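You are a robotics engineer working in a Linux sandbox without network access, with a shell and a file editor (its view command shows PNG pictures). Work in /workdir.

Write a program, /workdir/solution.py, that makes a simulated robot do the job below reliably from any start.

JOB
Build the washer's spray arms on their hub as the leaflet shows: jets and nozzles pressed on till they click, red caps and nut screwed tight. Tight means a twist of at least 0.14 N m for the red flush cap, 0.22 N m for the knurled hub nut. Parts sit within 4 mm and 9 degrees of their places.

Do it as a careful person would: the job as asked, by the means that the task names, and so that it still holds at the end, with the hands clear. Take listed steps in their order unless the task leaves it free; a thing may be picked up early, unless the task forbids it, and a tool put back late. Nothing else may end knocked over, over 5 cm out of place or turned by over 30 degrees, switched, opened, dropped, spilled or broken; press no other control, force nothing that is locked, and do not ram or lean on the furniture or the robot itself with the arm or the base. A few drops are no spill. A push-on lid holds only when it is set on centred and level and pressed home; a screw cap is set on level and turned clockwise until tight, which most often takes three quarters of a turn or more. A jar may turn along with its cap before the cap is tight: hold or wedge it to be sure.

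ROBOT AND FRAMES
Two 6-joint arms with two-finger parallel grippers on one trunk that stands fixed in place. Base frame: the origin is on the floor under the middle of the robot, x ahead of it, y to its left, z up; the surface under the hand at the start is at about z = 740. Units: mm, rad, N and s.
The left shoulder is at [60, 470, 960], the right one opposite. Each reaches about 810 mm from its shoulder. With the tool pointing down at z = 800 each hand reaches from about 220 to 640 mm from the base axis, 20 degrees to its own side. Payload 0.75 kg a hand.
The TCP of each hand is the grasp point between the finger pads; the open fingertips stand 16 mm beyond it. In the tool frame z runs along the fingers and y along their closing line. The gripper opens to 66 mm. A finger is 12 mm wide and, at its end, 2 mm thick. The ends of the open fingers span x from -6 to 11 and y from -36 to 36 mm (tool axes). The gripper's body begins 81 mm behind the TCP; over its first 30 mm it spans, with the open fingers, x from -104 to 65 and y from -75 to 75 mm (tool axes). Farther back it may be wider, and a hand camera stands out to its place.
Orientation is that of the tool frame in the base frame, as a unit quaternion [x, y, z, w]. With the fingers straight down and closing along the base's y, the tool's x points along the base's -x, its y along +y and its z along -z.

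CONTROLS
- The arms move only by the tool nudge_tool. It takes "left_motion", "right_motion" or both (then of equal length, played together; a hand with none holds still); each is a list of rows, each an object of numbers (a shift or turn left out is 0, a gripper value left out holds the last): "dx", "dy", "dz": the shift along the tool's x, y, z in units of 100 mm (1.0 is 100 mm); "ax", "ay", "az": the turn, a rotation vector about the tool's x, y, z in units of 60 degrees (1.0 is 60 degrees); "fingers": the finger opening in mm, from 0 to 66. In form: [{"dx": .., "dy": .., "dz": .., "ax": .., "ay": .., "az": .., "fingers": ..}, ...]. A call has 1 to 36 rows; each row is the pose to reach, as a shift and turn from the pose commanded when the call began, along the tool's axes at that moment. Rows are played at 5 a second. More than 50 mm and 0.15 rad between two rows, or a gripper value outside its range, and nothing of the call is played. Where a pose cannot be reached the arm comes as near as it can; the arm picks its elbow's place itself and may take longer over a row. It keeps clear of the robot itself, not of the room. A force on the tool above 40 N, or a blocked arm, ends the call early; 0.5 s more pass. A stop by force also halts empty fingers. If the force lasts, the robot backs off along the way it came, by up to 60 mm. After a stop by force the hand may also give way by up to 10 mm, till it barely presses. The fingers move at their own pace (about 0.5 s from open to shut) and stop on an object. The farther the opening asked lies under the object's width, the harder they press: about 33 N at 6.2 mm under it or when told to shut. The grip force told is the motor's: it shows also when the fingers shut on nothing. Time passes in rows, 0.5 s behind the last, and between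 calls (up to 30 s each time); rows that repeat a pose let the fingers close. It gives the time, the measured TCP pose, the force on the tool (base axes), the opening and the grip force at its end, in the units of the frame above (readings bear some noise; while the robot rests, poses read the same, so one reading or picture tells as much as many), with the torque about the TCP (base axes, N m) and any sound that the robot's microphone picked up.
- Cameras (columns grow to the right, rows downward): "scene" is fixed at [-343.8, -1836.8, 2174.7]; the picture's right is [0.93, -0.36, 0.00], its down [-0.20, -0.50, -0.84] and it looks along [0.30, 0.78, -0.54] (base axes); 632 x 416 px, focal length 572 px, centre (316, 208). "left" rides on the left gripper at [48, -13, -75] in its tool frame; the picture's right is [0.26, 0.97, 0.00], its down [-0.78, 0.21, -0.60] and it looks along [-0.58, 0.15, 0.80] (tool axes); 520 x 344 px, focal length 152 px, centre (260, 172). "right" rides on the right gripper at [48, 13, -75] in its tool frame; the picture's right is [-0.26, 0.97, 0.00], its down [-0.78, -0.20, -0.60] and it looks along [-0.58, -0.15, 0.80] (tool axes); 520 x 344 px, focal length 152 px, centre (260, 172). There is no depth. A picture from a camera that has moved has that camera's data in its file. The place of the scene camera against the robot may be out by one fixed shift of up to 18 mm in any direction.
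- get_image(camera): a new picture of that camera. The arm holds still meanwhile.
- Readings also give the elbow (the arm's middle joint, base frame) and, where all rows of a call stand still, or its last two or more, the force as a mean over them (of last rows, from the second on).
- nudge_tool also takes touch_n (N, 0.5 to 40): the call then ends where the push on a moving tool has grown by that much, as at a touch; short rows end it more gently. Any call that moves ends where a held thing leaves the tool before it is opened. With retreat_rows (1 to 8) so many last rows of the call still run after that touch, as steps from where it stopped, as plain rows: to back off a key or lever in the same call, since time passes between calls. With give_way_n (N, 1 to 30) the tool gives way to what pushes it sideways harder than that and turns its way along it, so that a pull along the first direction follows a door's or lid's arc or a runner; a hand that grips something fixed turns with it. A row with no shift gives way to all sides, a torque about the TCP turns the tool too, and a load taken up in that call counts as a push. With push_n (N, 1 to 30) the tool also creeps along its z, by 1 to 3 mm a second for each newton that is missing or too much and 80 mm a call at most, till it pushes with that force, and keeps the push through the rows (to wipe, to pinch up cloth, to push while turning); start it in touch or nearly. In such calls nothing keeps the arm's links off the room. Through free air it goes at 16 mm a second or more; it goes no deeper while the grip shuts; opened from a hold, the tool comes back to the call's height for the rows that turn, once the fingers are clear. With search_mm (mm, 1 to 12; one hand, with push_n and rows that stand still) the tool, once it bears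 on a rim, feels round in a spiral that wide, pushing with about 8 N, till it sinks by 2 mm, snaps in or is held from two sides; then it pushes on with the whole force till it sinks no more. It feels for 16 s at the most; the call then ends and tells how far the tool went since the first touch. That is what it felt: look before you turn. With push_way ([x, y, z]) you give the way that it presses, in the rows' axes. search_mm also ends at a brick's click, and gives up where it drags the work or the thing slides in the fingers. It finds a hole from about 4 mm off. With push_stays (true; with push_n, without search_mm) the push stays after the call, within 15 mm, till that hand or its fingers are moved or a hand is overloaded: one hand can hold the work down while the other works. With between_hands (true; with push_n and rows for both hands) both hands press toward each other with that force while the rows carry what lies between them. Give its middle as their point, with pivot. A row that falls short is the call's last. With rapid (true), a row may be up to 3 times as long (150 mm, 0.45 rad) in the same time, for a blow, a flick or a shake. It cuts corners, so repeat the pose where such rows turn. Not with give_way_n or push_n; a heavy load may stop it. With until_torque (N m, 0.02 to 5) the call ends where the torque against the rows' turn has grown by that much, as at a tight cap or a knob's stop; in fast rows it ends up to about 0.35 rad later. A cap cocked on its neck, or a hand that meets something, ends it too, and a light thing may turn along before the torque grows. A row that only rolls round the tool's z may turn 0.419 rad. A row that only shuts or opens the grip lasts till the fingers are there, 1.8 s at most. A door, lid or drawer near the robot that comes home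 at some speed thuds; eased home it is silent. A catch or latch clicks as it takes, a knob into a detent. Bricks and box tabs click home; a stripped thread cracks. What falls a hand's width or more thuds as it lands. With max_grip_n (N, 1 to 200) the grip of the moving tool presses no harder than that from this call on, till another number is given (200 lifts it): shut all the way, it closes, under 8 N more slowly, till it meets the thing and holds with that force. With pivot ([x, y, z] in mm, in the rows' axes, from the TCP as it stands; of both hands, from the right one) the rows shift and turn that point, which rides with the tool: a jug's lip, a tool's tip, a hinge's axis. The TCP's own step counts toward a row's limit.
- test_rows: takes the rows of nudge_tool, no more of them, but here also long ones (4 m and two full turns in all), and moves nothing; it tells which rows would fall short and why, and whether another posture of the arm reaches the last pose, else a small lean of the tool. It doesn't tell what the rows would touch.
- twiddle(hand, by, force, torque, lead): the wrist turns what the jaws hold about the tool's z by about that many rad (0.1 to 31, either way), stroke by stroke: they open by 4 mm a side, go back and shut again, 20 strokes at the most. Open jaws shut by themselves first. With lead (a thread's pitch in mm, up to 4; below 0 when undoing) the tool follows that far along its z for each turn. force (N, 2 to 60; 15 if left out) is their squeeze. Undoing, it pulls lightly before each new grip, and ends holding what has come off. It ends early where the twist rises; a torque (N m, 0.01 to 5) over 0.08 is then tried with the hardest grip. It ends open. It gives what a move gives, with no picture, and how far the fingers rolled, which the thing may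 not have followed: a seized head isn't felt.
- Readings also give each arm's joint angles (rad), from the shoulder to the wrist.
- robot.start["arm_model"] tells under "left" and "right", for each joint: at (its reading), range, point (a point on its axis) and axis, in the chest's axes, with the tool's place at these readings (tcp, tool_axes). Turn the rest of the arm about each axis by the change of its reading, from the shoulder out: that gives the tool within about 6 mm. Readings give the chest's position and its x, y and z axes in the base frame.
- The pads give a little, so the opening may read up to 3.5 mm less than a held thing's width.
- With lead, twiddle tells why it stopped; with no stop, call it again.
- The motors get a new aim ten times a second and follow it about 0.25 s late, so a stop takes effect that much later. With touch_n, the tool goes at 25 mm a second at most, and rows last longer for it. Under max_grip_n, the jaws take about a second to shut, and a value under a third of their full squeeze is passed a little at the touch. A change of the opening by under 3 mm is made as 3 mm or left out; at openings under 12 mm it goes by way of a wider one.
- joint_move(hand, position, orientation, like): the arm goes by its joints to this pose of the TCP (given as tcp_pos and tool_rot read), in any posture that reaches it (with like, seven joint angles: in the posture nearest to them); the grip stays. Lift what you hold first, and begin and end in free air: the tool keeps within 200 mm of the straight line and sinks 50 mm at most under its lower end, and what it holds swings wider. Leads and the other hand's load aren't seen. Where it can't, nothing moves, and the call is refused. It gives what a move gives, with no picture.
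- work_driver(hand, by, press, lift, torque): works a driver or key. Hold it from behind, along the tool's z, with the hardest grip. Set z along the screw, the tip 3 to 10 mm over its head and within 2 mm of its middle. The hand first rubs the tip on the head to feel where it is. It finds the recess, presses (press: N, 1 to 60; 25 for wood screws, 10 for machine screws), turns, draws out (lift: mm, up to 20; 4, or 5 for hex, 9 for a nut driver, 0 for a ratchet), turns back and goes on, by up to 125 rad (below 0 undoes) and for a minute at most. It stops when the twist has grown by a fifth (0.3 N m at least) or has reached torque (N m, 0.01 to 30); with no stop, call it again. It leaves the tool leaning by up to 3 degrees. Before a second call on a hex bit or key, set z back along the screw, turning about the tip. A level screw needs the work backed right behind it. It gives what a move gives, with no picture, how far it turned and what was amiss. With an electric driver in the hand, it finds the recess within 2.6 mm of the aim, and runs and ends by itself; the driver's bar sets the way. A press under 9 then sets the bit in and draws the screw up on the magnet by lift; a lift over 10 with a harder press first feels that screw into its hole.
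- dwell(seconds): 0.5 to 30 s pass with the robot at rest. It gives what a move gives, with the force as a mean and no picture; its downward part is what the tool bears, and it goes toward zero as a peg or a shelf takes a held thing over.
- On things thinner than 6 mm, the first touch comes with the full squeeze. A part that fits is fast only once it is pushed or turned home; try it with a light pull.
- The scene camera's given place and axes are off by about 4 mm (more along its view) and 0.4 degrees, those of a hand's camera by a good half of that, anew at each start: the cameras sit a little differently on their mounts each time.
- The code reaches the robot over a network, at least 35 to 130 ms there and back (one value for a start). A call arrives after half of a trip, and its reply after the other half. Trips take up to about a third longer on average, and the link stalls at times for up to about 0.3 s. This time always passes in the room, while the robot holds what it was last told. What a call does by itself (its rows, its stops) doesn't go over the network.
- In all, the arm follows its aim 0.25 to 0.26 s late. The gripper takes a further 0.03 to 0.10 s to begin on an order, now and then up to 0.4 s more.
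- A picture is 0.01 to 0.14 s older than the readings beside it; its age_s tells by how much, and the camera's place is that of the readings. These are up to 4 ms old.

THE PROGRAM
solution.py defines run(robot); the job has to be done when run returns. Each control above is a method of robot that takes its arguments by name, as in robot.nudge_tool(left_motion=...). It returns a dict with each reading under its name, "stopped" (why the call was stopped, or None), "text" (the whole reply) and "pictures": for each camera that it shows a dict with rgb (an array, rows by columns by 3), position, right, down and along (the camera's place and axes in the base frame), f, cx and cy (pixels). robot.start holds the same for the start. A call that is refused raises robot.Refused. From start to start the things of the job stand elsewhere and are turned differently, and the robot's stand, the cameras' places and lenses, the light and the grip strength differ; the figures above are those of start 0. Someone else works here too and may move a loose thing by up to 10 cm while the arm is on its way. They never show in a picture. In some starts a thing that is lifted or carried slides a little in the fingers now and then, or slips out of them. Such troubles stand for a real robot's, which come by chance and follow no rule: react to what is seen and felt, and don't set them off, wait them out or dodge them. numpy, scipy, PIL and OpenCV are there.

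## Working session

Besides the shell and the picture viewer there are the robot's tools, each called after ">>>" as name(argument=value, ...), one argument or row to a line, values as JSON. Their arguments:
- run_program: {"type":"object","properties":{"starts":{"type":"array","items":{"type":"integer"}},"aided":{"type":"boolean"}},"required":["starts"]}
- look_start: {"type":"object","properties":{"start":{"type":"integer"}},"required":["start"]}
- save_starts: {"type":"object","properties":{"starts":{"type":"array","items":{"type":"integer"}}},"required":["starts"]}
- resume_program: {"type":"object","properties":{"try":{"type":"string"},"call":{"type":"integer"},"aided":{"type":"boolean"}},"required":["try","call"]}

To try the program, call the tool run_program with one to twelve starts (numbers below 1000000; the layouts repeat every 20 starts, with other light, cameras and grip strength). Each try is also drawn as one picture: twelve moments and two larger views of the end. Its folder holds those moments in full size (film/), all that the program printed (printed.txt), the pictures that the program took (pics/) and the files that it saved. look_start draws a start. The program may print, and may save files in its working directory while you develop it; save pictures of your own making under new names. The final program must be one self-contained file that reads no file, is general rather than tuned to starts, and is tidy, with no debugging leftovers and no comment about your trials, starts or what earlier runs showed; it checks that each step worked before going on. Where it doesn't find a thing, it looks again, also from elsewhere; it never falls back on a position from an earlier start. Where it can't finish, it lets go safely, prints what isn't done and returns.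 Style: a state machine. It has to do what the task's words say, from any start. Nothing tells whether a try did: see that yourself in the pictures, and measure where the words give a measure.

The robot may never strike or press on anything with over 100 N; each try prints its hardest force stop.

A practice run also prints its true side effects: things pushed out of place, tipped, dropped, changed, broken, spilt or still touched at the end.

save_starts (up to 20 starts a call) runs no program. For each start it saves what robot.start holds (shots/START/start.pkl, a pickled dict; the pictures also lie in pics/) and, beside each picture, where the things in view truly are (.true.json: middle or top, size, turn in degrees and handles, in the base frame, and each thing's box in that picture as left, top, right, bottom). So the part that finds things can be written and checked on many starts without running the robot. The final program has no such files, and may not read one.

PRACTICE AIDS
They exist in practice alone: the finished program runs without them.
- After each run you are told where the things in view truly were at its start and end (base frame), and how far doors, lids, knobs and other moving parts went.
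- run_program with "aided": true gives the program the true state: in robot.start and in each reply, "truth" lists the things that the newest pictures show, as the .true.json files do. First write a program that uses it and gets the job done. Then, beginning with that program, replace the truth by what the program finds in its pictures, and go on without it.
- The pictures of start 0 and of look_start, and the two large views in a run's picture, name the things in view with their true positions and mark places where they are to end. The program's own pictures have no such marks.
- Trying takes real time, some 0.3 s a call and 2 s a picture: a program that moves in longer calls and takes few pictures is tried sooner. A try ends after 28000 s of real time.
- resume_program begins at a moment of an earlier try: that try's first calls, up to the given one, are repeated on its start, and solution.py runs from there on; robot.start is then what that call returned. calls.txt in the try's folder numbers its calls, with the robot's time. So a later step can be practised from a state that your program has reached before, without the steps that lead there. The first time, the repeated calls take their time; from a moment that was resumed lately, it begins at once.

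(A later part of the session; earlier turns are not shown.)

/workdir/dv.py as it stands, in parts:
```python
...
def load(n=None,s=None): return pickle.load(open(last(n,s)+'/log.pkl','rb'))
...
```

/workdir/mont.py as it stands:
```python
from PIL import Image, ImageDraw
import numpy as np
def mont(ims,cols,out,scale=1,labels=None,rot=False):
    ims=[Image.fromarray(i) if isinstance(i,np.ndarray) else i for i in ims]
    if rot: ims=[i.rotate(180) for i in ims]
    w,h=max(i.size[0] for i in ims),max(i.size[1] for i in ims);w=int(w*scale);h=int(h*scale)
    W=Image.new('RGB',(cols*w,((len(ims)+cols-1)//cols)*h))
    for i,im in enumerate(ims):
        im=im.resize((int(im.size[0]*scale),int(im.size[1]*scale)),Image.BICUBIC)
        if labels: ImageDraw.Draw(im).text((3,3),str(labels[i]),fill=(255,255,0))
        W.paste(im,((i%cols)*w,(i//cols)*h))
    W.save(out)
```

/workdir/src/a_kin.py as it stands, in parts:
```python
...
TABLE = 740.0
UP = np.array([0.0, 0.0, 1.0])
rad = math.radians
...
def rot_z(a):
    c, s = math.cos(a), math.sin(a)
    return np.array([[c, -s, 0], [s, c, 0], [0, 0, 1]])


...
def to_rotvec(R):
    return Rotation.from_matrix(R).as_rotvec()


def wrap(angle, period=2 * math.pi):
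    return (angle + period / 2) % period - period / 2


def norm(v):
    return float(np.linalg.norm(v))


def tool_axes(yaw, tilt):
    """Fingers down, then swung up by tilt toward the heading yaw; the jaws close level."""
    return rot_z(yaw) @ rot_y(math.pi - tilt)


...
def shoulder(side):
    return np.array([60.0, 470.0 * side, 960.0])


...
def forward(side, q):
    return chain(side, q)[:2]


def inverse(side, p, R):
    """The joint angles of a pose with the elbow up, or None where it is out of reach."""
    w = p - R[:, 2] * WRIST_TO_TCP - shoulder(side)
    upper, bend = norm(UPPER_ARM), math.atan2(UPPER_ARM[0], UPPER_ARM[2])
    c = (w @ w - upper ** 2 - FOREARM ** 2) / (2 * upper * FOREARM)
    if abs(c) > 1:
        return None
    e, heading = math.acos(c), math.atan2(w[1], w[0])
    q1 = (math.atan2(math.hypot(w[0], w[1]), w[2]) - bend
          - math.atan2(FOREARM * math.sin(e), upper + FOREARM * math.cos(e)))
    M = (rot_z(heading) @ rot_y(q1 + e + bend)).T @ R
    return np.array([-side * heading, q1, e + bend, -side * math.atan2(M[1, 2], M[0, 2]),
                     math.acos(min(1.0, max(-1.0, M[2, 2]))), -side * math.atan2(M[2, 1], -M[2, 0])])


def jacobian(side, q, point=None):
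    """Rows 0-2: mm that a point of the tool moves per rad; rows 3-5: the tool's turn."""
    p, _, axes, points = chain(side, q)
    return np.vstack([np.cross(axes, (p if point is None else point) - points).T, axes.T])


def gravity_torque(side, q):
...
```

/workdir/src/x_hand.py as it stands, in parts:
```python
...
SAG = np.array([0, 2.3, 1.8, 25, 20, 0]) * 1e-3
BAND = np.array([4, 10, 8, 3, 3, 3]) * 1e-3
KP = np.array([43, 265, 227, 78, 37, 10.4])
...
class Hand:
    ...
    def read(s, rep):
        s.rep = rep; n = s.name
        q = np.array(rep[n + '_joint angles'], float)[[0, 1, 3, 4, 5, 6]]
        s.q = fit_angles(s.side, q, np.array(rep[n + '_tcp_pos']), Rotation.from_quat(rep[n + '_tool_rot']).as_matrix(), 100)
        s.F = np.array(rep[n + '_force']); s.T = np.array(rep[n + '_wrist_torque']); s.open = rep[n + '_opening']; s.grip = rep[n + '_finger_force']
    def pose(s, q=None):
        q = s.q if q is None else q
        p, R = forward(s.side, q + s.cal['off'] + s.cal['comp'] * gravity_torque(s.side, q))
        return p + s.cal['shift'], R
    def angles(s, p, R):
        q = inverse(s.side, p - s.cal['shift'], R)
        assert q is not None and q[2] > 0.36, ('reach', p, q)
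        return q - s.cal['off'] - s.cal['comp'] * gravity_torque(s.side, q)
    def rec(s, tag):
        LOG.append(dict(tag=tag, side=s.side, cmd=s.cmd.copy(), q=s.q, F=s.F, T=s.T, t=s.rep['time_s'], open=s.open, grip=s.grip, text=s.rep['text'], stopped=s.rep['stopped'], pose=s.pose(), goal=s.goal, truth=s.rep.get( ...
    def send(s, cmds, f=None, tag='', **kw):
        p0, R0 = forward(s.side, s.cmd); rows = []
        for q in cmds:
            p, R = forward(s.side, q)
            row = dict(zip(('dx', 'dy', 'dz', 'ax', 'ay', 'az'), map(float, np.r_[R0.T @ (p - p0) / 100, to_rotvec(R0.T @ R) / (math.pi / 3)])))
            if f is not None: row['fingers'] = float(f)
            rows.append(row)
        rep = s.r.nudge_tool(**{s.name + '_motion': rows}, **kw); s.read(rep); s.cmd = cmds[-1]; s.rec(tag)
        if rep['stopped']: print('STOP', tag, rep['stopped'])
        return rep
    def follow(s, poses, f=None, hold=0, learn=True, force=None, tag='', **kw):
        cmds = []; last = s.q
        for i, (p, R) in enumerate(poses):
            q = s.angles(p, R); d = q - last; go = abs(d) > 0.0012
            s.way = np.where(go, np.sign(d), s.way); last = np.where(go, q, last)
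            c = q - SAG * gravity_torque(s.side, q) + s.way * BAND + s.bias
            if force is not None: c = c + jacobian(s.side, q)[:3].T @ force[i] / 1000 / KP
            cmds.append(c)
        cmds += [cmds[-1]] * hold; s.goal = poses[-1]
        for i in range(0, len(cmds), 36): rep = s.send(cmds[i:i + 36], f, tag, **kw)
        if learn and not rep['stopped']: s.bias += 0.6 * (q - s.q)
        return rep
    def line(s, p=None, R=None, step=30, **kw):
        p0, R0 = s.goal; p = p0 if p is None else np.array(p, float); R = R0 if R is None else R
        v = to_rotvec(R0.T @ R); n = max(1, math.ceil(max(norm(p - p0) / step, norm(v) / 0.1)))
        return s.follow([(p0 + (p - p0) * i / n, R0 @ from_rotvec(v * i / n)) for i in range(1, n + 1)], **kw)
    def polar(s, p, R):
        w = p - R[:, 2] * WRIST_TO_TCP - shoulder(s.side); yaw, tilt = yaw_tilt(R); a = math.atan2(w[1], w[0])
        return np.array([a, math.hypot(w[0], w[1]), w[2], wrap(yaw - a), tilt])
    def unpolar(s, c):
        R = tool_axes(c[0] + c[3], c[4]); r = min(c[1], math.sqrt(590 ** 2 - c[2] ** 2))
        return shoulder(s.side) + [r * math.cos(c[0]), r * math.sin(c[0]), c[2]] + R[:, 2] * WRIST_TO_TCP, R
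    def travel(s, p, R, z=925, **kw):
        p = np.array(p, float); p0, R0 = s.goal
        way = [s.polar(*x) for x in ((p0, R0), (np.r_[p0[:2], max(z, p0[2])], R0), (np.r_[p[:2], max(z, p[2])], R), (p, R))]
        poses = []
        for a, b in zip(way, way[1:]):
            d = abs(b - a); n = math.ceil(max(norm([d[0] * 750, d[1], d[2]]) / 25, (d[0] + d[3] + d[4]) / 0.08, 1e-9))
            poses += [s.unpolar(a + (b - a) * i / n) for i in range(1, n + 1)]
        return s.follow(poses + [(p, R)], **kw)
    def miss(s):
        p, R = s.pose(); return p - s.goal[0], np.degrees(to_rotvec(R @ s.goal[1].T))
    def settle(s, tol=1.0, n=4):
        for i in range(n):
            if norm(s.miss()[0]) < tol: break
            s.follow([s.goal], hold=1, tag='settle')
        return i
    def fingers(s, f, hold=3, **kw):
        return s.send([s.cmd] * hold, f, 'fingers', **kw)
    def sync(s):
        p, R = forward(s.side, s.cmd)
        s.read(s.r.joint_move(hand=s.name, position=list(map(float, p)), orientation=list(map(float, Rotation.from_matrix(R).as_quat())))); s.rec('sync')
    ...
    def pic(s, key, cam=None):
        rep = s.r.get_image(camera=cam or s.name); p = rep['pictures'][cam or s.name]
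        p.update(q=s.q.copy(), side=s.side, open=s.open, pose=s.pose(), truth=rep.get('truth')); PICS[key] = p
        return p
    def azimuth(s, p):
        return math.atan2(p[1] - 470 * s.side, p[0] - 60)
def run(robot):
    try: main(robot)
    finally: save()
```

View /workdir/v/a.png

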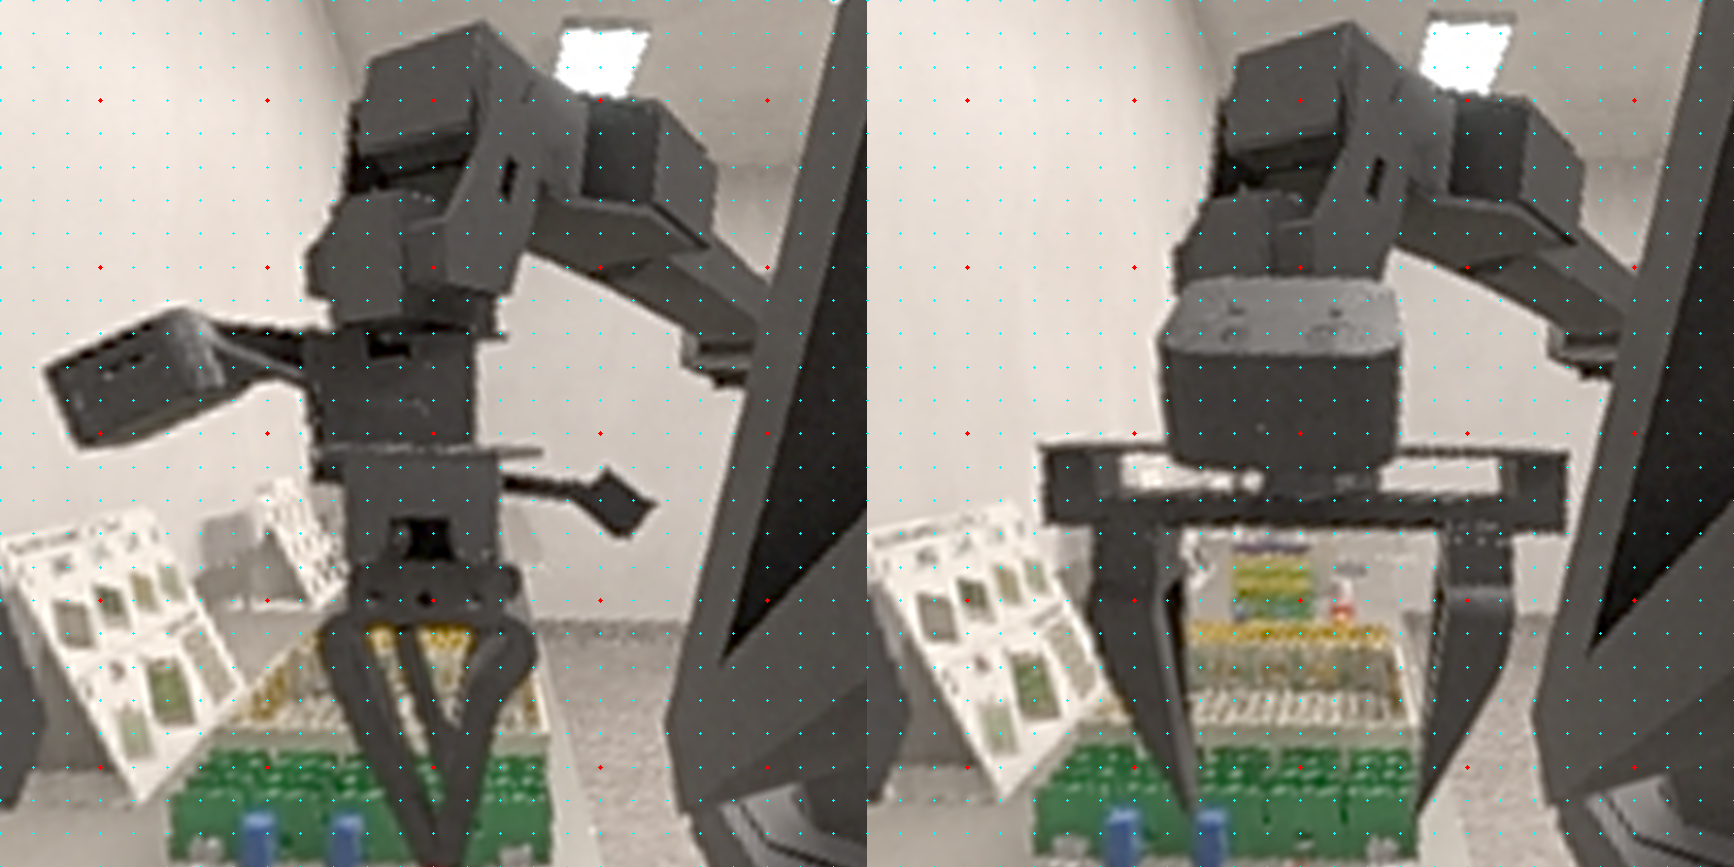

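```bash
cd /workdir && python - <<'EOF'
s=open('src/x_hand.py').read()
s=s.replace("s.cmd = cmds[-1]; s.rec(tag)\n        if rep['stopped']: print('STOP', tag, rep['stopped'])",
"s.cmd = cmds[-1]; s.rec(tag)\n        if rep['stopped']:\n            print('STOP', tag, rep['stopped'][:230]); s.cmd = s.q.copy(); s.goal = s.pose()\n        snd = [l for l in rep['text'].split('\\n') if 'sound' in l or 'click' in l or 'hear' in l]\n        if snd: print('  SOUND', tag, snd)")
s=s.replace("""        cmds += [cmds[-1]] * hold; s.goal = poses[-1]
""","""        d = abs(cmds[0] - s.cmd); n = int(max(norm(forward(s.side, cmds[0])[0] - forward(s.side, s.cmd)[0]) / 45, norm(to_rotvec(forward(s.side, cmds[0])[1].T @ forward(s.side, s.cmd)[1])) / 0.14))
        cmds = [s.cmd + (cmds[0] - s.cmd) * (i + 1) / (n + 1) for i in range(n)] + cmds
        cmds += [cmds[-1]] * hold; s.goal = poses[-1]
""")
s=s.replace("def run(robot):",'''PAD = np.array([3.5, 0, 11.])
def grasp_pose(xy, zb, yaw, tilt, h):
    R = tool_axes(yaw, tilt); g = R @ PAD
    return np.array([xy[0] - g[0], xy[1] - g[1], zb + h + 16 * math.cos(tilt) + 8.6 * math.sin(tilt)]), R
def truth(p, name, near):
    T = [t for t in p['truth'] if name in t['name']]
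    if not T: return None
    t = min(T, key=lambda t: norm(np.array(t['centre'][:2]) - near[:2])); return t['centre'], t['yaw'], t['tilt']
def pick(H, xy, yaw, tilt, h, width, top=20):
    p, R = grasp_pose(xy, TABLE, yaw, tilt, h)
    H.travel(p + UP * (top + 12), R, f=min(66, width + 16), hold=1); H.settle(1.5, 2); H.line(p + 4 * UP, step=8, hold=1); H.line(p, step=4, hold=1); H.settle(1.0)
    H.fingers(0, 5); a, B = H.pose(); print('picked', *H.miss(), H.open, H.grip)
    H.b = B.T @ (np.r_[xy, TABLE] - a); H.b[1] = 0; H.tilt = tilt
    H.line(p + UP * 30, step=10)
def hold_pose(H, base, yaw):
    R = tool_axes(yaw, H.tilt); return np.array(base, float) - R @ H.b, R
def base_of(H):
    a, B = H.pose(); return a + B @ H.b
def run(robot):''')
open('src/x_hand.py','w').write(s)
EOF
cat > src/e6.py <<'EOF'
HUB=np.array([470.,100.])
def main(robot):
    L=Hand(robot,'left'); R=Hand(robot,'right')
    R.travel([300,-350,1050],tool_axes(0,0)); L.sync(); R.sync()
    for j,(xy,tilt,dy) in enumerate((((620,60),45,0),)):
        P=np.r_[xy,790.]; Rt=tool_axes(L.azimuth(P)+rad(dy+20),rad(tilt))
        L.travel(P,Rt,f=0,hold=1); print('arrive',*L.miss()); print(L.settle(),*L.miss())
        P[2]=758; L.line(P,step=8,hold=1); print('down',*L.miss(),L.F)
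        for F in (2,5,10,15,20,25,30,15,5):
            L.follow([L.goal],force=[np.array([0,0,-F])],hold=3,learn=False,tag='press'); print(F,*L.miss(),L.F,L.T)
        L.follow([L.goal],hold=1,learn=False)
        P[2]=770; L.line(P,step=8,hold=1); P[2]=760; L.line(P,step=8,hold=1); print('hover',*L.miss(),L.F)
        rep=L.send([L.cmd]*25,push_n=15,push_way=list(map(float,Rt.T@[0,0,-1])),tag='push'); print('push',*L.miss(),L.F,L.T); print(rep['text'][:200])
        L.send([L.cmd]*3,tag='after'); print('after',*L.miss(),L.F,L.T)
        P[2]=830; L.line(P,step=20,hold=1,learn=False); print('up',*L.miss(),L.F); L.sync(); print('sync',*L.miss())
    # ring
    xy=np.array([555,261.]); pick(L,xy,rad(-60),rad(35),2,40,10); L.pic('ring_held'); yaw=rad(-45)
    L.travel(*hold_pose(L,[*HUB,885],yaw),z=950,hold=1); L.settle(); L.pic('ring_over')
    for z in (872,862,850,820,783):
        L.line(*hold_pose(L,[*HUB,z],yaw),step=5,hold=1,learn=z>860); print(z,base_of(L),L.F)
    print(truth(L.pic('ring_down'),'ring',HUB))
    L.fingers(56); L.line(L.goal[0]+UP*100,step=20); print(truth(L.pic('ring_on'),'ring',HUB))
    # wash arm
    xy=np.array([501,338.]); pick(L,xy,rad(1),rad(35),6,52,35); print(truth(L.pic('arm_held'),'wash',xy)); yaw=rad(-90)
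    L.travel(*hold_pose(L,[*HUB,885],yaw),z=950,hold=1); L.settle(); print(truth(L.pic('arm_over'),'wash',HUB),base_of(L))
    for z in (872,862,850,820,792):
        L.line(*hold_pose(L,[*HUB,z],yaw),step=5,hold=1,learn=z>860); print(z,base_of(L),L.F,truth(L.pic('arm%d'%z),'wash',HUB))
        if base_of(L)[2]>z+6: break
    L.fingers(66); L.line(L.goal[0]+UP*100,step=20); print(truth(L.pic('arm_on'),'wash',HUB))
EOF
cat src/a_kin.py src/x_hand.py src/e6.py > solution.py
```

```text
(no output)
```

>>> run_program(
  starts=[0],
  aided=true,
)

```text
start 0: the program ran to its end; ended at 112 s after 74 calls; force stops 0; side effects: none; picture: runs/009_start0/film.png
truly, at the start (base frame, mm): grey wash arm middle [501.0, 338.0, 756.0], turned 1.0 degrees; black rinse arm middle [430.0, -178.0, 752.0], turned 0.0 degrees; green spacer middle [437.0, -243.0, 753.0], turned -52.0 degrees; white thrust ring middle [555.0, 261.0, 744.0], turned 20.0 degrees; white thrust ring middle [629.0, 213.0, 744.0], turned 131.0 degrees; blue jet middle [385.0, 593.0, 749.0], turned 18.0 degrees; blue jet middle [502.0, 415.0, 749.0], turned 17.0 degrees; blue jet middle [695.0, 466.0, 749.0], turned -66.0 degrees; blue jet middle [390.0, 462.0, 749.0], turned -26.0 degrees; red flush cap middle [331.0, 469.0, 748.0], turned -65.0 degrees; red flush cap middle [604.0, 432.0, 748.0], turned -29.0 degrees; yellow nozzle middle [425.0, -129.0, 748.0], turned 18.0 degrees; yellow nozzle middle [321.0, -24.0, 748.0], turned 177.0 degrees; yellow nozzle middle [548.0, -225.0, 748.0], turned -10.0 degrees; yellow nozzle middle [323.0, 143.0, 748.0], turned 46.0 degrees; yellow nozzle middle [372.0, 148.0, 748.0], turned -154.0 degrees
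truly, at the end (base frame, mm): grey wash arm middle [470.0, 100.0, 795.0], turned -90.0 degrees; black rinse arm middle [430.0, -178.0, 752.0], turned 0.0 degrees; green spacer middle [437.0, -243.0, 753.0], turned -52.0 degrees; white thrust ring middle [629.0, 213.0, 744.0], turned 131.0 degrees; yellow nozzle middle [425.0, -129.0, 748.0], turned 18.0 degrees; yellow nozzle middle [321.0, -24.0, 748.0], turned 177.0 degrees; yellow nozzle middle [548.0, -225.0, 748.0], turned -10.0 degrees; yellow nozzle middle [372.0, 148.0, 748.0], turned -154.0 degrees; yellow nozzle middle [504.0, -333.0, 748.0], turned -88.0 degrees; knurled hub nut middle [412.0, -69.0, 748.0], turned 130.0 degrees; leaflet middle [812.0, 85.0, 873.0], turned -89.0 degrees; red clip middle [400.0, -515.0, 752.0], turned -90.0 degrees; blue stacking post middle [470.0, -520.0, 775.0], turned -90.0 degrees; green divider middle [465.0, -586.0, 776.0], turned 0.0 degrees; blue stacking post middle [540.0, -520.0, 775.0], turned -90.0 degrees; divider stand middle [465.0, -640.0, 753.0], turned -90.0 degrees
arrive [ 0.3  -0.4   2.77] [ 0.08 -0.3  -0.22]
3 [-1.84  0.36 -3.45] [ 0.26  0.38 -0.21]
down [ 0.09 -0.    1.17] [0.27 0.2  0.07] [-7.9  7.3  3.6]
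2 [ 0.75 -0.34  0.72] [ 0.05 -0.68 -0.3 ] [ 3.7 -3.9  7.2] [0.1  0.04 0.06]
5 [ 0.83 -0.24  0.87] [-0.35 -0.29  0.06] [-1.7  2.   7.5] [-0.09 -0.13 -0.06]
10 [ 0.71 -0.14  0.93] [ 0.21 -0.21  0.16] [-1.5  1.7  9.4] [-0.24 -0.22 -0.04]
15 [-0.47  1.11  0.81] [ 0.28 -0.05  0.2 ] [ 4.6 -4.5 10.6] [-0.24 -0.24 -0.11]
20 [-0.38  1.18  0.78] [ 0.48 -0.07  0.21] [-3.   1.9 19.8] [-0.27 -0.22 -0.08]
25 [-0.2   1.39  0.78] [ 0.44 -0.04  0.34] [-2.6  1.8 24.1] [-0.23 -0.29 -0.12]
30 [-0.2   1.51  0.86] [ 0.63 -0.1   0.48] [ 2.2 -0.9 26.7] [-0.4  -0.31 -0.18]
15 [-0.28  0.98  0.57] [ 0.67 -0.06  0.5 ] [-3.7  0.8 18.7] [ 0.01  0.07 -0.06]
5 [-0.26  0.69  0.52] [ 0.36 -0.    0.13] [-4.   0.9 12.2] [0.11 0.1  0.11]
hover [ 1.66 -1.95  5.62] [-0.48 -0.49 -0.22] [-9.1  8.6  4. ]
push [ 12.36 -11.81  -0.29] [-2.93 -3.11 -0.26] [ 1.3 -1.5  8.7] [0.01 0.17 0.15]
time_s: 39.2
left_tcp_pos: [634.1, 48.8, 756.6]
left_tool_rot: [0.145, 0.901, -0.056, 0.405]
left_force: [1.3, -1.5, 8.7]
left_mean force: [-9.04, 6.79, 12.41]
left_wrist_torque: [0.01, 0.17, 0.15]
le
after [ 12.45 -11.92  -0.28] [-2.96 -3.14 -0.34] [ 1.4 -1.7  8.7] [0.02 0.14 0.1 ]
up [  0.03   3.47 -49.29] [0.12 0.39 0.47] [ 8.3 -8.1 -4.9]
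sync [ 0.79  2.87 -4.03] [0.08 0.13 0.43]
picked [-0.21 -1.03  0.77] [-0.27 -0.09 -0.22] 38.2 33.5
872 [470.71  99.9  873.89] [ 1.2 -0.3  2.3]
862 [469.72  99.16 861.86] [ 0.7 -1.4  2.4]
850 [470.43 100.32 850.2 ] [ 2.  -0.7  1.5]
820 [470.89 100.24 820.42] [ 1.2 -2.3  2. ]
783 [470.13 100.17 782.34] [ 0.3 -1.1  2.7]
([470.0, 100.0, 788.0], 35.0, 0)
([470.0, 100.0, 774.0], 35.0, 0)
picked [-0.44  0.57 -0.5 ] [ 0.16  0.18 -0.44] 51.4 33.1
([499.0, 339.0, 784.0], 1.0, 0)
([470.0, 101.0, 902.0], -90.0, 1) [470.01  99.98 885.61]
872 [469.13  98.56 871.85] [ 1.4 -1.1  1. ] ([469.0, 100.0, 888.0], -90.0, 1)
862 [470.71 100.44 862.09] [0.8 0.  1.6] ([471.0, 101.0, 879.0], -90.0, 1)
850 [470.47 100.65 850.59] [ 1.1 -0.6  1.1] ([471.0, 101.0, 867.0], -90.0, 1)
820 [469.83  99.81 821.28] [ 1.4 -1.8  1.4] ([470.0, 100.0, 838.0], -90.0, 1)
792 [469.92  99.94 793.37] [ 1.3 -0.9  1.2] ([470.0, 100.0, 810.0], -90.0, 1)
([470.0, 100.0, 795.0], -90.0, 0)
```

```bash
cd /workdir && cat > src/e7.py <<'EOF'
HUB=np.array([470.,100.])
def main(robot):
    L=Hand(robot,'left'); L.sync()
    for k,(xy,dy,off,tilt) in enumerate((((502,415),95,(0,0),35),((390,462),50,(2,0),35),((385,593),-50,(0,3),40),((695,466),-95,(-3,-3),45))):
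        xy=np.array(xy,float); peg=HUB+[0,dy]
        pick(L,xy,L.azimuth(xy),rad(tilt),3.5,19,20); yaw=L.azimuth(peg)+(rad(30) if dy<0 else 0)
        L.travel(*hold_pose(L,[*(peg+off),830],yaw),z=930,hold=1); L.settle(); print(truth(L.pic('jet_over%d'%k),'jet',peg),base_of(L))
        for z in (818,812,808):
            L.line(*hold_pose(L,[*(peg+off),z],yaw),step=3,hold=1,learn=z>815); print(z,base_of(L),L.F)
        for F in (3,6,10,14,18,22,26):
            rep=L.follow([hold_pose(L,[*(peg+off),805],yaw)],force=[np.array([0,0,-F])],hold=2,learn=False,tag='press'); print(F,base_of(L),L.F,L.open)
            if F in(6,26): print(truth(L.pic('jet_press%d_%d'%(k,F)),'jet',peg))
            if k==0 and F==26: print(rep.keys())
        L.follow([L.pose()],hold=1,learn=False); L.fingers(36); L.line(L.goal[0]+UP*40,step=20); print(truth(L.pic('jet_on%d'%k),'jet',peg))
EOF
cat src/a_kin.py src/x_hand.py src/e7.py > solution.py; tail -3 runs/009_start0/calls.txt | cut -c1-200
```

```text
72 110.8 s nudge_tool
73 112.3 s nudge_tool
74 112.4 s get_image
```

>>> resume_program(
  try="009_start0",
  call=74,
  aided=true,
)

```text
start 0: the program crashed; ended at 121 s after 5 calls; force stops 0; side effects: none; picture: runs/010_start0/film.png
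truly, at the start (base frame, mm): grey wash arm middle [501.0, 338.0, 756.0], turned 1.0 degrees; black rinse arm middle [430.0, -178.0, 752.0], turned 0.0 degrees; green spacer middle [437.0, -243.0, 753.0], turned -52.0 degrees; white thrust ring middle [555.0, 261.0, 744.0], turned 20.0 degrees; white thrust ring middle [629.0, 213.0, 744.0], turned 131.0 degrees; blue jet middle [385.0, 593.0, 749.0], turned 18.0 degrees; blue jet middle [502.0, 415.0, 749.0], turned 17.0 degrees; blue jet middle [695.0, 466.0, 749.0], turned -66.0 degrees; blue jet middle [390.0, 462.0, 749.0], turned -26.0 degrees; red flush cap middle [331.0, 469.0, 748.0], turned -65.0 degrees; red flush cap middle [604.0, 432.0, 748.0], turned -29.0 degrees; yellow nozzle middle [425.0, -129.0, 748.0], turned 18.0 degrees; yellow nozzle middle [321.0, -24.0, 748.0], turned 177.0 degrees; yellow nozzle middle [548.0, -225.0, 748.0], turned -10.0 degrees; yellow nozzle middle [323.0, 143.0, 748.0], turned 46.0 degrees; yellow nozzle middle [372.0, 148.0, 748.0], turned -154.0 degrees
truly, at the end (base frame, mm): grey wash arm middle [470.0, 100.0, 795.0], turned -90.0 degrees; black rinse arm middle [430.0, -178.0, 752.0], turned 0.0 degrees; green spacer middle [437.0, -243.0, 753.0], turned -52.0 degrees; white thrust ring middle [629.0, 213.0, 744.0], turned 131.0 degrees; yellow nozzle middle [425.0, -129.0, 748.0], turned 18.0 degrees; yellow nozzle middle [321.0, -24.0, 748.0], turned 177.0 degrees; yellow nozzle middle [548.0, -225.0, 748.0], turned -10.0 degrees; yellow nozzle middle [372.0, 148.0, 748.0], turned -154.0 degrees; yellow nozzle middle [504.0, -333.0, 748.0], turned -88.0 degrees; knurled hub nut middle [412.0, -69.0, 748.0], turned 130.0 degrees; red clip middle [400.0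, -515.0, 752.0], turned -90.0 degrees; blue stacking post middle [470.0, -520.0, 775.0], turned -90.0 degrees; green divider middle [465.0, -586.0, 776.0], turned 0.0 degrees; blue stacking post middle [540.0, -520.0, 775.0], turned -90.0 degrees; divider stand middle [465.0, -640.0, 753.0], turned -90.0 degrees
Traceback (most recent call last):
  File "solution.py", line 235, in run
    try: main(robot)
         ~~~~^^^^^^^
  File "solution.py", line 242, in main
    pick(L,xy,L.azimuth(xy),rad(tilt),3.5,19,20); yaw=L.azimuth(peg)+(rad(30) if dy<0 else 0)
    ~~~~^^^^^^^^^^^^^^^^^^^^^^^^^^^^^^^^^^^^^^^^
  File "solution.py", line 226, in pick
    H.travel(p + UP * (top + 12), R, f=min(66, width + 16), hold=1); H.settle(1.5, 2); H.line(p + 4 * UP, step=8, hold=1); H.line(p, step=4, hold=1); H.settle(1.0)
                                                                                       ~~~~~~^^^^^^^^^^^^^^^^^^^^^^^^^^^^
  File "solution.py", line 181, in line
    return s.follow([(p0 + (p - p0) * i / n, R0 @ from_rotvec(v * i / n)) for i in range(1, n + 1)], **kw)
           ~~~~~~~~^^^^^^^^^^^^^^^^^^^^^^^^^^^^^^^^^^^^^^^^^^^^^^^^^^^^^^^^^^^^^^^^^^^^^^^^^^^^^^^^^^^^^^^
  File "solution.py", line 175, in follow
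    for i in range(0, len(cmds), 36): rep = s.send(cmds[i:i + 36], f, tag, **kw)
                                            ~~~~~~^^^^^^^^^^^^^^^^^^^^^^^^^^^^^^
  File "solution.py", line 158, in send
    rep = s.r.nudge_tool(**{s.name + '_motion': rows}, **kw); s.read(rep); s.cmd = cmds[-1]; s.rec(tag)
Refused: row 2 steps farther than a row can; nothing moved
```

```bash
cd /workdir && python - <<'EOF'
s=open('src/a_kin.py').read()
s=s.replace('''def inverse(side, p, R):
    """The joint angles of a pose with the elbow up, or None where it is out of reach."""''','''def inverse(side, p, R, roll=0.0):
    """Joint angles for a pose, elbow up and forearm rolled nearest to roll; None out of reach."""''')
s=s.replace('''    return np.array([-side * heading, q1, e + bend, -side * math.atan2(M[1, 2], M[0, 2]),
                     math.acos(min(1.0, max(-1.0, M[2, 2]))), -side * math.atan2(M[2, 1], -M[2, 0])])
''','''    q3 = roll + wrap(-side * math.atan2(M[1, 2], M[0, 2]) - roll, math.pi)
    M = rot_z(side * q3) @ M
    return np.array([-side * heading, q1, e + bend, q3, math.atan2(M[0, 2], M[2, 2]),
                     -side * math.atan2(M[1, 0], M[1, 1])])
''')
open('src/a_kin.py','w').write(s)
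s=open('src/x_hand.py').read()
s=s.replace("def angles(s, p, R):\n        q = inverse(s.side, p - s.cal['shift'], R)","def angles(s, p, R, roll=0):\n        q = inverse(s.side, p - s.cal['shift'], R, roll)")
a=s.index("    def follow("); b=s.index("    def line(")
s=s[:a]+'''    def track(s, poses, roll, skip=0.0):
        qs = []
        for p, R in poses:
            q = s.angles(p, R, roll)
            if abs(q[4]) >= skip: qs.append(q); roll = q[3]
        return qs
    def follow(s, poses, **kw):
        s.goal = poses[-1]
        return s.drive(s.track(poses, s.q[3]), **kw)
    def drive(s, qs, f=None, hold=0, learn=True, force=None, tag='', **kw):
        cmds = []; last = s.q; prev = s.cmd
        for i, q in enumerate(qs):
            d = q - last; go = abs(d) > 0.0012
            s.way = np.where(go, np.sign(d), s.way); last = np.where(go, q, last)
            c = q - SAG * gravity_torque(s.side, q) + s.way * BAND + s.bias
            if force is not None: c = c + jacobian(s.side, q)[:3].T @ force[i] / 1000 / KP
            (p0, R0), (p1, R1) = forward(s.side, prev), forward(s.side, c)
            n = 1 + int(max(norm(p1 - p0) / 40, norm(to_rotvec(R0.T @ R1)) / 0.13, abs(c - prev).max() / 0.2))
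            cmds += [prev + (c - prev) * (k + 1) / n for k in range(n)]; prev = c
        cmds += [cmds[-1]] * hold
        for i in range(0, len(cmds), 36):
            rep = s.send(cmds[i:i + 36], f, tag, **kw)
            if rep['stopped']: break
        if learn and not rep['stopped']: s.bias += 0.6 * np.clip(q - s.q, -0.02, 0.02)
        return rep
'''+s[b:]
a=s.index("    def travel("); b=s.index("    def miss(")
s=s[:a]+'''    def rise(s, p, R, z, roll):
        n = max(0, math.ceil((z - p[2]) / 25))
        q = s.angles(p, R, roll)
        return [q] + s.track([s.unpolar(s.polar(p + UP * (z - p[2]) * (i + 1) / n, R)) for i in range(n)], q[3], 0.15)
    def travel(s, p, R, z=925, **kw):
        p = np.array(p, float)
        a, b = s.rise(*s.goal, z, s.q[3]), s.rise(p, R, z, 0)[::-1]
        n = math.ceil(max(abs(b[0] - a[-1]) * [25, 25, 18, 9, 12, 9]) + 1e-6); mid = []
        for i in range(1, n):
            q = a[-1] + (b[0] - a[-1]) * i / n; t = s.pose(q)[0]
            q[1] -= max(0, z - t[2]) / norm((t - shoulder(s.side))[:2]); mid.append(q)
        s.goal = p, R
        return s.drive(a[1:] + mid + b, **kw)
'''+s[b:]
open('src/x_hand.py','w').write(s)
EOF
cat src/a_kin.py src/x_hand.py src/e7.py > solution.py; python - <<'EOF'
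from dv import *
for i in range(1000):
    q=np.random.uniform([-1,-.5,.4,-2,-1.5,-3],[1,.8,2,2,1.5,3]); sd=np.random.choice([1,-1])
    r=inverse(sd,*forward(sd,q),q[3]+.5)
    if abs(r-q).max()>1e-6: print(q,r)
EOF
```

```text
[ 0.82 -0.47  0.6  -0.47  1.04 -2.22] [-2.32 -0.32  0.6  -0.4  -1.41  0.74]
[-0.51 -0.44  0.46  0.94 -0.14  1.54] [ 2.63 -0.22  0.46  2.61  0.22  2.99]
[-0.22 -0.48  0.49  0.76  0.05  1.49] [ 2.92 -0.21  0.49  0.1  -0.34 -0.99]
[ 0.66 -0.37  0.49  0.09  1.35 -0.14] [-2.49 -0.31  0.49  0.09 -1.65  3.03]
[-0.42 -0.43  0.43  0.95  0.33 -2.79] [ 2.72 -0.2   0.43  0.57 -0.5   0.76]
[ 0.38 -0.46  0.47  0.62  0.41 -0.88] [-2.76 -0.21  0.47  0.39 -0.65  2.52]
[-0.5  -0.5   0.41 -1.48  0.42 -2.95] [ 2.65 -0.11  0.41 -1.05 -0.49 -0.29]
[-0.3  -0.43  0.48 -1.27 -0.16  0.24] [ 2.84 -0.24  0.48  0.57 -0.28  1.56]
[ 0.67 -0.33  0.4   0.71  0.28  2.13] [-2.47 -0.26  0.4   0.42 -0.46 -0.71]
[ 0.66 -0.38  0.51 -0.05 -0.71 -1.58] [-2.48 -0.32  0.51 -0.09  0.39  1.6 ]
[-0.52 -0.48  0.54 -1.01  1.04 -0.21] [ 2.62 -0.25  0.54 -0.88 -1.25  2.62]
[-0.76 -0.4   0.58 -1.93  0.71 -2.15] [ 2.38 -0.37  0.58 -1.45 -0.66  0.38]
[ 0.92 -0.46  0.41 -1.89  0.06  0.9 ] [-2.23 -0.15  0.41 -0.29 -0.2   2.44]
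[ 0.96 -0.38  0.55  1.78  0.47  1.74] [-2.18 -0.37  0.55  1.1  -0.52 -0.64]
[ 0.76 -0.35  0.41 -0.79  0.96 -1.13] [-2.38 -0.26  0.41 -0.7  -1.12  1.84]
[ 0.19 -0.37  0.44  0.31  1.2   1.25] [-2.95 -0.26  0.44  0.29 -1.43 -1.81]
[-0.82 -0.45  0.53 -1.66 -0.22  1.88] [ 2.32 -0.28  0.53 -2.58  0.42 -0.3 ]
```

>>> resume_program(
  try="009_start0",
  call=74,
  aided=true,
)

```text
start 0: the program ran to its end; ended at 269 s after 110 calls; force stops 0; side effects: none; picture: runs/011_start0/film.png
truly, at the start (base frame, mm): grey wash arm middle [501.0, 338.0, 756.0], turned 1.0 degrees; black rinse arm middle [430.0, -178.0, 752.0], turned 0.0 degrees; green spacer middle [437.0, -243.0, 753.0], turned -52.0 degrees; white thrust ring middle [555.0, 261.0, 744.0], turned 20.0 degrees; white thrust ring middle [629.0, 213.0, 744.0], turned 131.0 degrees; blue jet middle [385.0, 593.0, 749.0], turned 18.0 degrees; blue jet middle [502.0, 415.0, 749.0], turned 17.0 degrees; blue jet middle [695.0, 466.0, 749.0], turned -66.0 degrees; blue jet middle [390.0, 462.0, 749.0], turned -26.0 degrees; red flush cap middle [331.0, 469.0, 748.0], turned -65.0 degrees; red flush cap middle [604.0, 432.0, 748.0], turned -29.0 degrees; yellow nozzle middle [425.0, -129.0, 748.0], turned 18.0 degrees; yellow nozzle middle [321.0, -24.0, 748.0], turned 177.0 degrees; yellow nozzle middle [548.0, -225.0, 748.0], turned -10.0 degrees; yellow nozzle middle [323.0, 143.0, 748.0], turned 46.0 degrees; yellow nozzle middle [372.0, 148.0, 748.0], turned -154.0 degrees
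truly, at the end (base frame, mm): grey wash arm middle [470.0, 100.0, 795.0], turned -88.0 degrees; black rinse arm middle [430.0, -178.0, 752.0], turned 0.0 degrees; green spacer middle [437.0, -243.0, 753.0], turned -52.0 degrees; white thrust ring middle [629.0, 213.0, 744.0], turned 131.0 degrees; blue jet middle [472.0, 50.0, 813.0], turned -52.0 degrees; blue jet middle [467.0, -13.0, 812.0], turned -22.0 degrees; blue jet middle [469.0, 151.0, 813.0], turned -53.0 degrees; yellow nozzle middle [425.0, -129.0, 748.0], turned 18.0 degrees; yellow nozzle middle [321.0, -24.0, 748.0], turned 177.0 degrees; yellow nozzle middle [548.0, -225.0, 748.0], turned -10.0 degrees; yellow nozzle middle [372.0, 148.0, 748.0], turned -154.0 degrees; yellow nozzle middle [504.0, -333.0, 748.0], turned -88.0 degrees; knurled hub nut middle [412.0, -69.0, 748.0], turned 130.0 degrees; red clip middle [400.0, -515.0, 752.0], turned -90.0 degrees; leaflet middle [812.0, 85.0, 873.0], turned -89.0 degrees; blue stacking post middle [470.0, -520.0, 775.0], turned -90.0 degrees
, 'left_tcp_pos', 'left_tool_rot', 'left_force', 'left_mean force', 'left_wrist_torque', 'left_opening', 'left_finger_force', 'left_joint angles', 'left_elbow', 'right_tcp_pos', 'right_tool_rot', 'right_force', 'right_mean force', 'right_wrist_torque', 'right_opening', 'right_finger_force', 'right_joint angles', 'right_elbow', "left joints allow a turn about the tool's z of", 'chest position', 'chest axes', 'truth', 'pictures'])
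([466.0, 195.0, 813.0], -14.0, 0)
picked [-0.83 -1.6  -0.47] [-0.05 -0.1  -0.49] 17.4 32.9
([471.0, 151.0, 838.0], -61.0, 1) [471.68 149.84 829.42]
818 [472.04 150.27 818.25] [ 0.7 -0.7  2.8]
812 [472.25 150.8  811.71] [-0.2 -1.   1.7]
808 [472.71 149.78 810.35] [-5.4  3.2  3. ]
3 [474.05 149.97 809.55] [-4.3  5.7  7.9] 17.4
6 [474.11 149.9  809.36] [ 1.2  0.4 12.3] 17.4
([473.0, 151.0, 818.0], -60.0, 1)
10 [473.88 150.12 809.14] [ 5.6 -2.9 13.3] 17.4
14 [473.67 150.99 808.42] [ 6.  -2.5 16. ] 17.4
18 [473.12 151.57 807.98] [ 6.4 -2.5 20.3] 17.4
22 [465.44 153.25 797.6 ] [ 6.2 -5.5 17.7] 17.6
26 [465.04 153.34 797.78] [ 10.6 -10.9  13.3] 17.6
([467.0, 151.0, 811.0], -52.0, 7)
([469.0, 150.0, 813.0], -53.0, 0)
picked [ 1.93 -0.17  1.45] [ 0.11 -0.06 -0.33] 18.0 32.7
([470.0, 54.0, 840.0], -18.0, 0) [469.93  53.15 830.23]
818 [470.4   54.79 817.31] [ 0.8 -0.2  3.3]
812 [470.69  52.56 813.13] [-4.6  5.7  2.5]
808 [471.26  52.64 810.2 ] [ 0.5 -1.9  2.8]
3 [471.08  52.51 808.59] [-2.6  0.   9.4] 18.0
6 [471.03  52.52 808.59] [-5.2  5.9 10.7] 18.0
([471.0, 53.0, 818.0], -18.0, 1)
10 [471.34  52.68 808.29] [-3.3  2.7 13.4] 18.0
14 [471.54  53.08 807.57] [ 1.7 -3.2 17.8] 18.1
18 [470.78  53.58 807.73] [ 1.6 -0.6 19.6] 18.1
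22 [470.35  53.53 807.15] [ 2.6 -2.2 21.5] 18.1
26 [464.26  51.94 796.35] [-1.6 -0.3 20.4] 17.8
([462.0, 52.0, 814.0], -62.0, 33)
([464.0, 52.0, 816.0], -58.0, 31)
picked [0.77 0.92 0.52] [ 0.22 -0.1   0.06] 17.4 32.9
([467.0, 2.0, 843.0], -85.0, 0) [466.91   1.78 830.46]
818 [466.11   1.55 817.88] [0.6 0.4 3. ]
812 [467.08   0.79 813.99] [ 0.  -2.1  2.5]
808 [466.98   1.12 809.63] [ 0.  -2.   2.7]
3 [466.48   1.97 804.18] [0.7 0.4 4.9] 17.4
6 [466.53   1.88 803.66] [ 0.8 -1.8  6.7] 17.4
([467.0, 2.0, 816.0], -85.0, 0)
10 [466.11   2.09 804.07] [-2.7  3.5  4.8] 17.4
14 [466.16   2.57 803.35] [ 1.1 -4.2  7.8] 17.4
18 [466.17   2.57 803.45] [-1.5 -0.5 10.5] 17.4
22 [466.16   2.72 803.15] [-0.4 -1.1 13.9] 17.4
26 [466.     2.82 802.85] [-0.6 -1.3 16.6] 17.4
([466.0, 3.0, 815.0], -86.0, 2)
([467.0, -13.0, 812.0], -22.0, 90)
```

```bash
cd /workdir && head -20 runs/011_start0/printed.txt | cut -c1-250; python -c "
from dv import *
LOG,P=load()
ks=[k for k in P]
mont([P[k]['rgb'][::-1,::-1][130:290,180:340] for k in ks],8,'v/a.png',1.5,labels=ks)
for l in LOG:
    if l['tag']=='press':
        t=[x for x in l['text'].split('\n') if not x.startswith(('left_','right_','time','chest','left joints'))]
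        if t: print(l['t'],t)
"
```

```text
picked [ 0.03 -0.21 -0.18] [-0.11 -0.17  0.15] 17.4 33.5
([470.0, 194.0, 840.0], -11.0, 0) [470.29 194.58 830.6 ]
818 [469.64 194.16 819.18] [ 1.8 -1.3  2.4]
812 [469.88 195.44 811.32] [ 1.3 -0.7  2.4]
808 [469.73 194.03 807.76] [ 1.5 -0.9  2.3]
3 [467.77 196.04 800.65] [ 0.9 -1.6  2.2] 17.4
6 [466.84 196.04 800.73] [ 4.7 -6.3 -0.6] 17.4
([467.0, 196.0, 811.0], -11.0, 1)
10 [465.71 196.5  800.19] [ 6.6 -5.5  2.4] 17.4
14 [465.02 196.5  800.27] [ 1.3 -1.9  4.9] 17.4
18 [464.11 196.64 800.13] [ 1.8 -3.1  6.8] 17.4
22 [463.58 196.79 799.81] [ 8.7 -7.2 11.6] 17.4
26 [463.21 196.86 799.3 ] [10.9 -9.5 14.4] 17.4
([464.0, 196.0, 810.0], -12.0, 4)
dict_keys(['stopped', 'text', 'time_s', 'left_tcp_pos', 'left_tool_rot', 'left_force', 'left_mean force', 'left_wrist_torque', 'left_opening', 'left_finger_force', 'left_joint angles', 'left_elbow', 'right_tcp_pos', 'right_tool_rot', 'right_force', '
([466.0, 195.0, 813.0], -14.0, 0)
picked [-0.83 -1.6  -0.47] [-0.05 -0.1  -0.49] 17.4 32.9
([471.0, 151.0, 838.0], -61.0, 1) [471.68 149.84 829.42]
818 [472.04 150.27 818.25] [ 0.7 -0.7  2.8]
812 [472.25 150.8  811.71] [-0.2 -1.   1.7]
```

View /workdir/v/a.png

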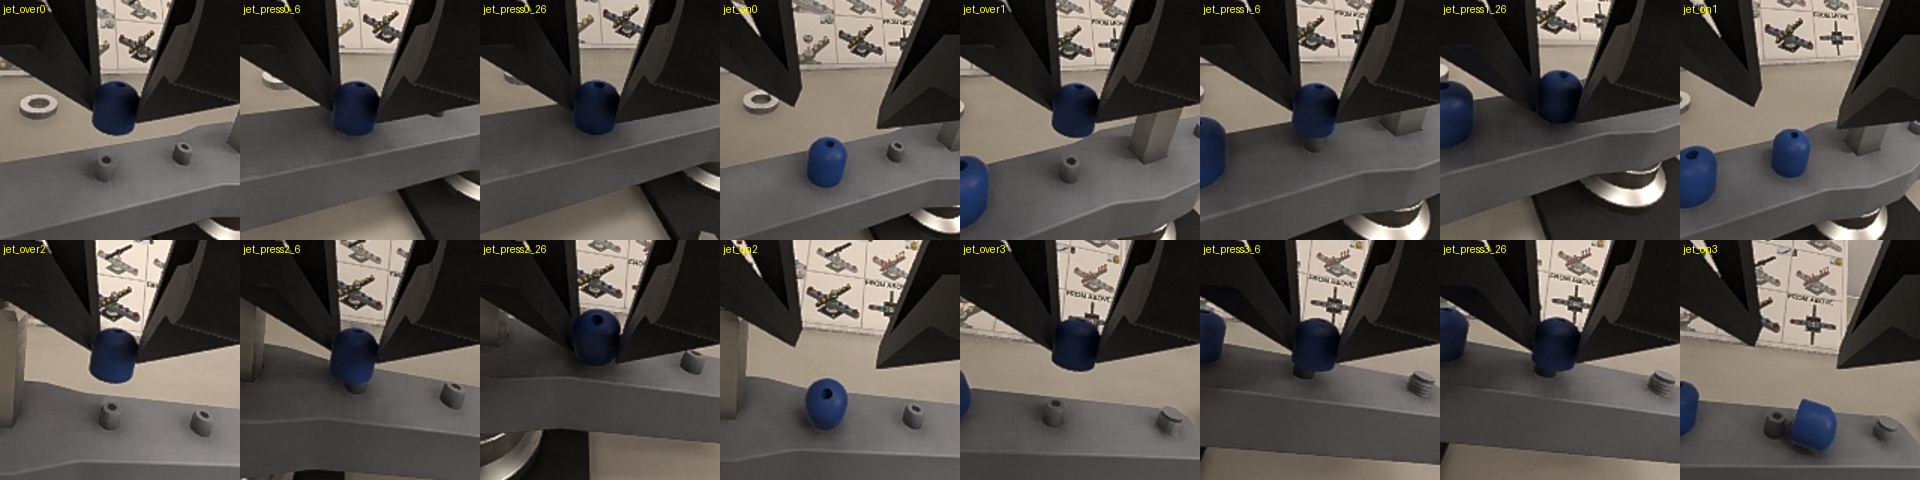

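```bash
cd /workdir && python - <<'EOF'
s=open('src/x_hand.py').read()
s=s.replace("snd = [l for l in rep['text'].split('\\n') if 'sound' in l or 'click' in l or 'hear' in l]","snd = {k: v for k, v in rep.items() if not k.startswith(('left', 'right', 'chest', 'time_s', 'stopped', 'text', 'truth', 'pictures'))}")
open('src/x_hand.py','w').write(s)
EOF
cat > src/e8.py <<'EOF'
HUB=np.array([470.,100.])
def main(robot):
    L=Hand(robot,'left'); L.sync(); tilt=L.tilt=rad(35)
    for k,mode in enumerate(('pull','tip','grip')):
        xy=np.array([(466,195),(469,151),(472,50)][k],float); yaw=L.azimuth(xy)+(rad(30) if k==2 else 0)
        p,R=grasp_pose(xy,804,yaw,tilt,4)
        if mode=='tip': p=np.r_[xy,823.]-R@[8,0,16]
        L.travel(p+UP*25,R,z=910,f=0 if mode=='tip' else 34,hold=1); L.settle(); L.line(p,step=5,hold=1); L.settle()
        if mode!='tip': L.fingers(0,5)
        print(mode,*L.miss(),L.open)
        if mode=='pull':
            for F in (3,6,10):
                L.follow([(p,R)],force=[np.array([0,0,F])],hold=2,learn=False); print(F,L.miss()[0],L.F)
            print(truth(L.pic('pull'),'jet',xy)); L.follow([(p,R)],hold=2,learn=False)
        for F in (5,10,15,20,25,30,34,38,42):
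            rep=L.follow([(p-UP*2,R)],force=[np.array([0,0,-F])],hold=2,learn=False,tag='press'); print(F,L.miss()[0],L.F,L.rep.get('left_mean force'))
            if rep['stopped']: break
        print(truth(L.pic('press%d'%k),'jet',xy))
        L.follow([L.pose()],hold=1,learn=False); L.fingers(36 if mode!='tip' else 0); L.line(L.goal[0]+UP*40,step=20); print(truth(L.pic('on%d'%k),'jet',xy))
EOF
cat src/a_kin.py src/x_hand.py src/e8.py > solution.py; tail -1 runs/011_start0/calls.txt;  head -2 runs/011_start0/calls.txt
```

```text
184 268.6 s get_image
1 5.6 s nudge_tool
2 6.3 s joint_move
```

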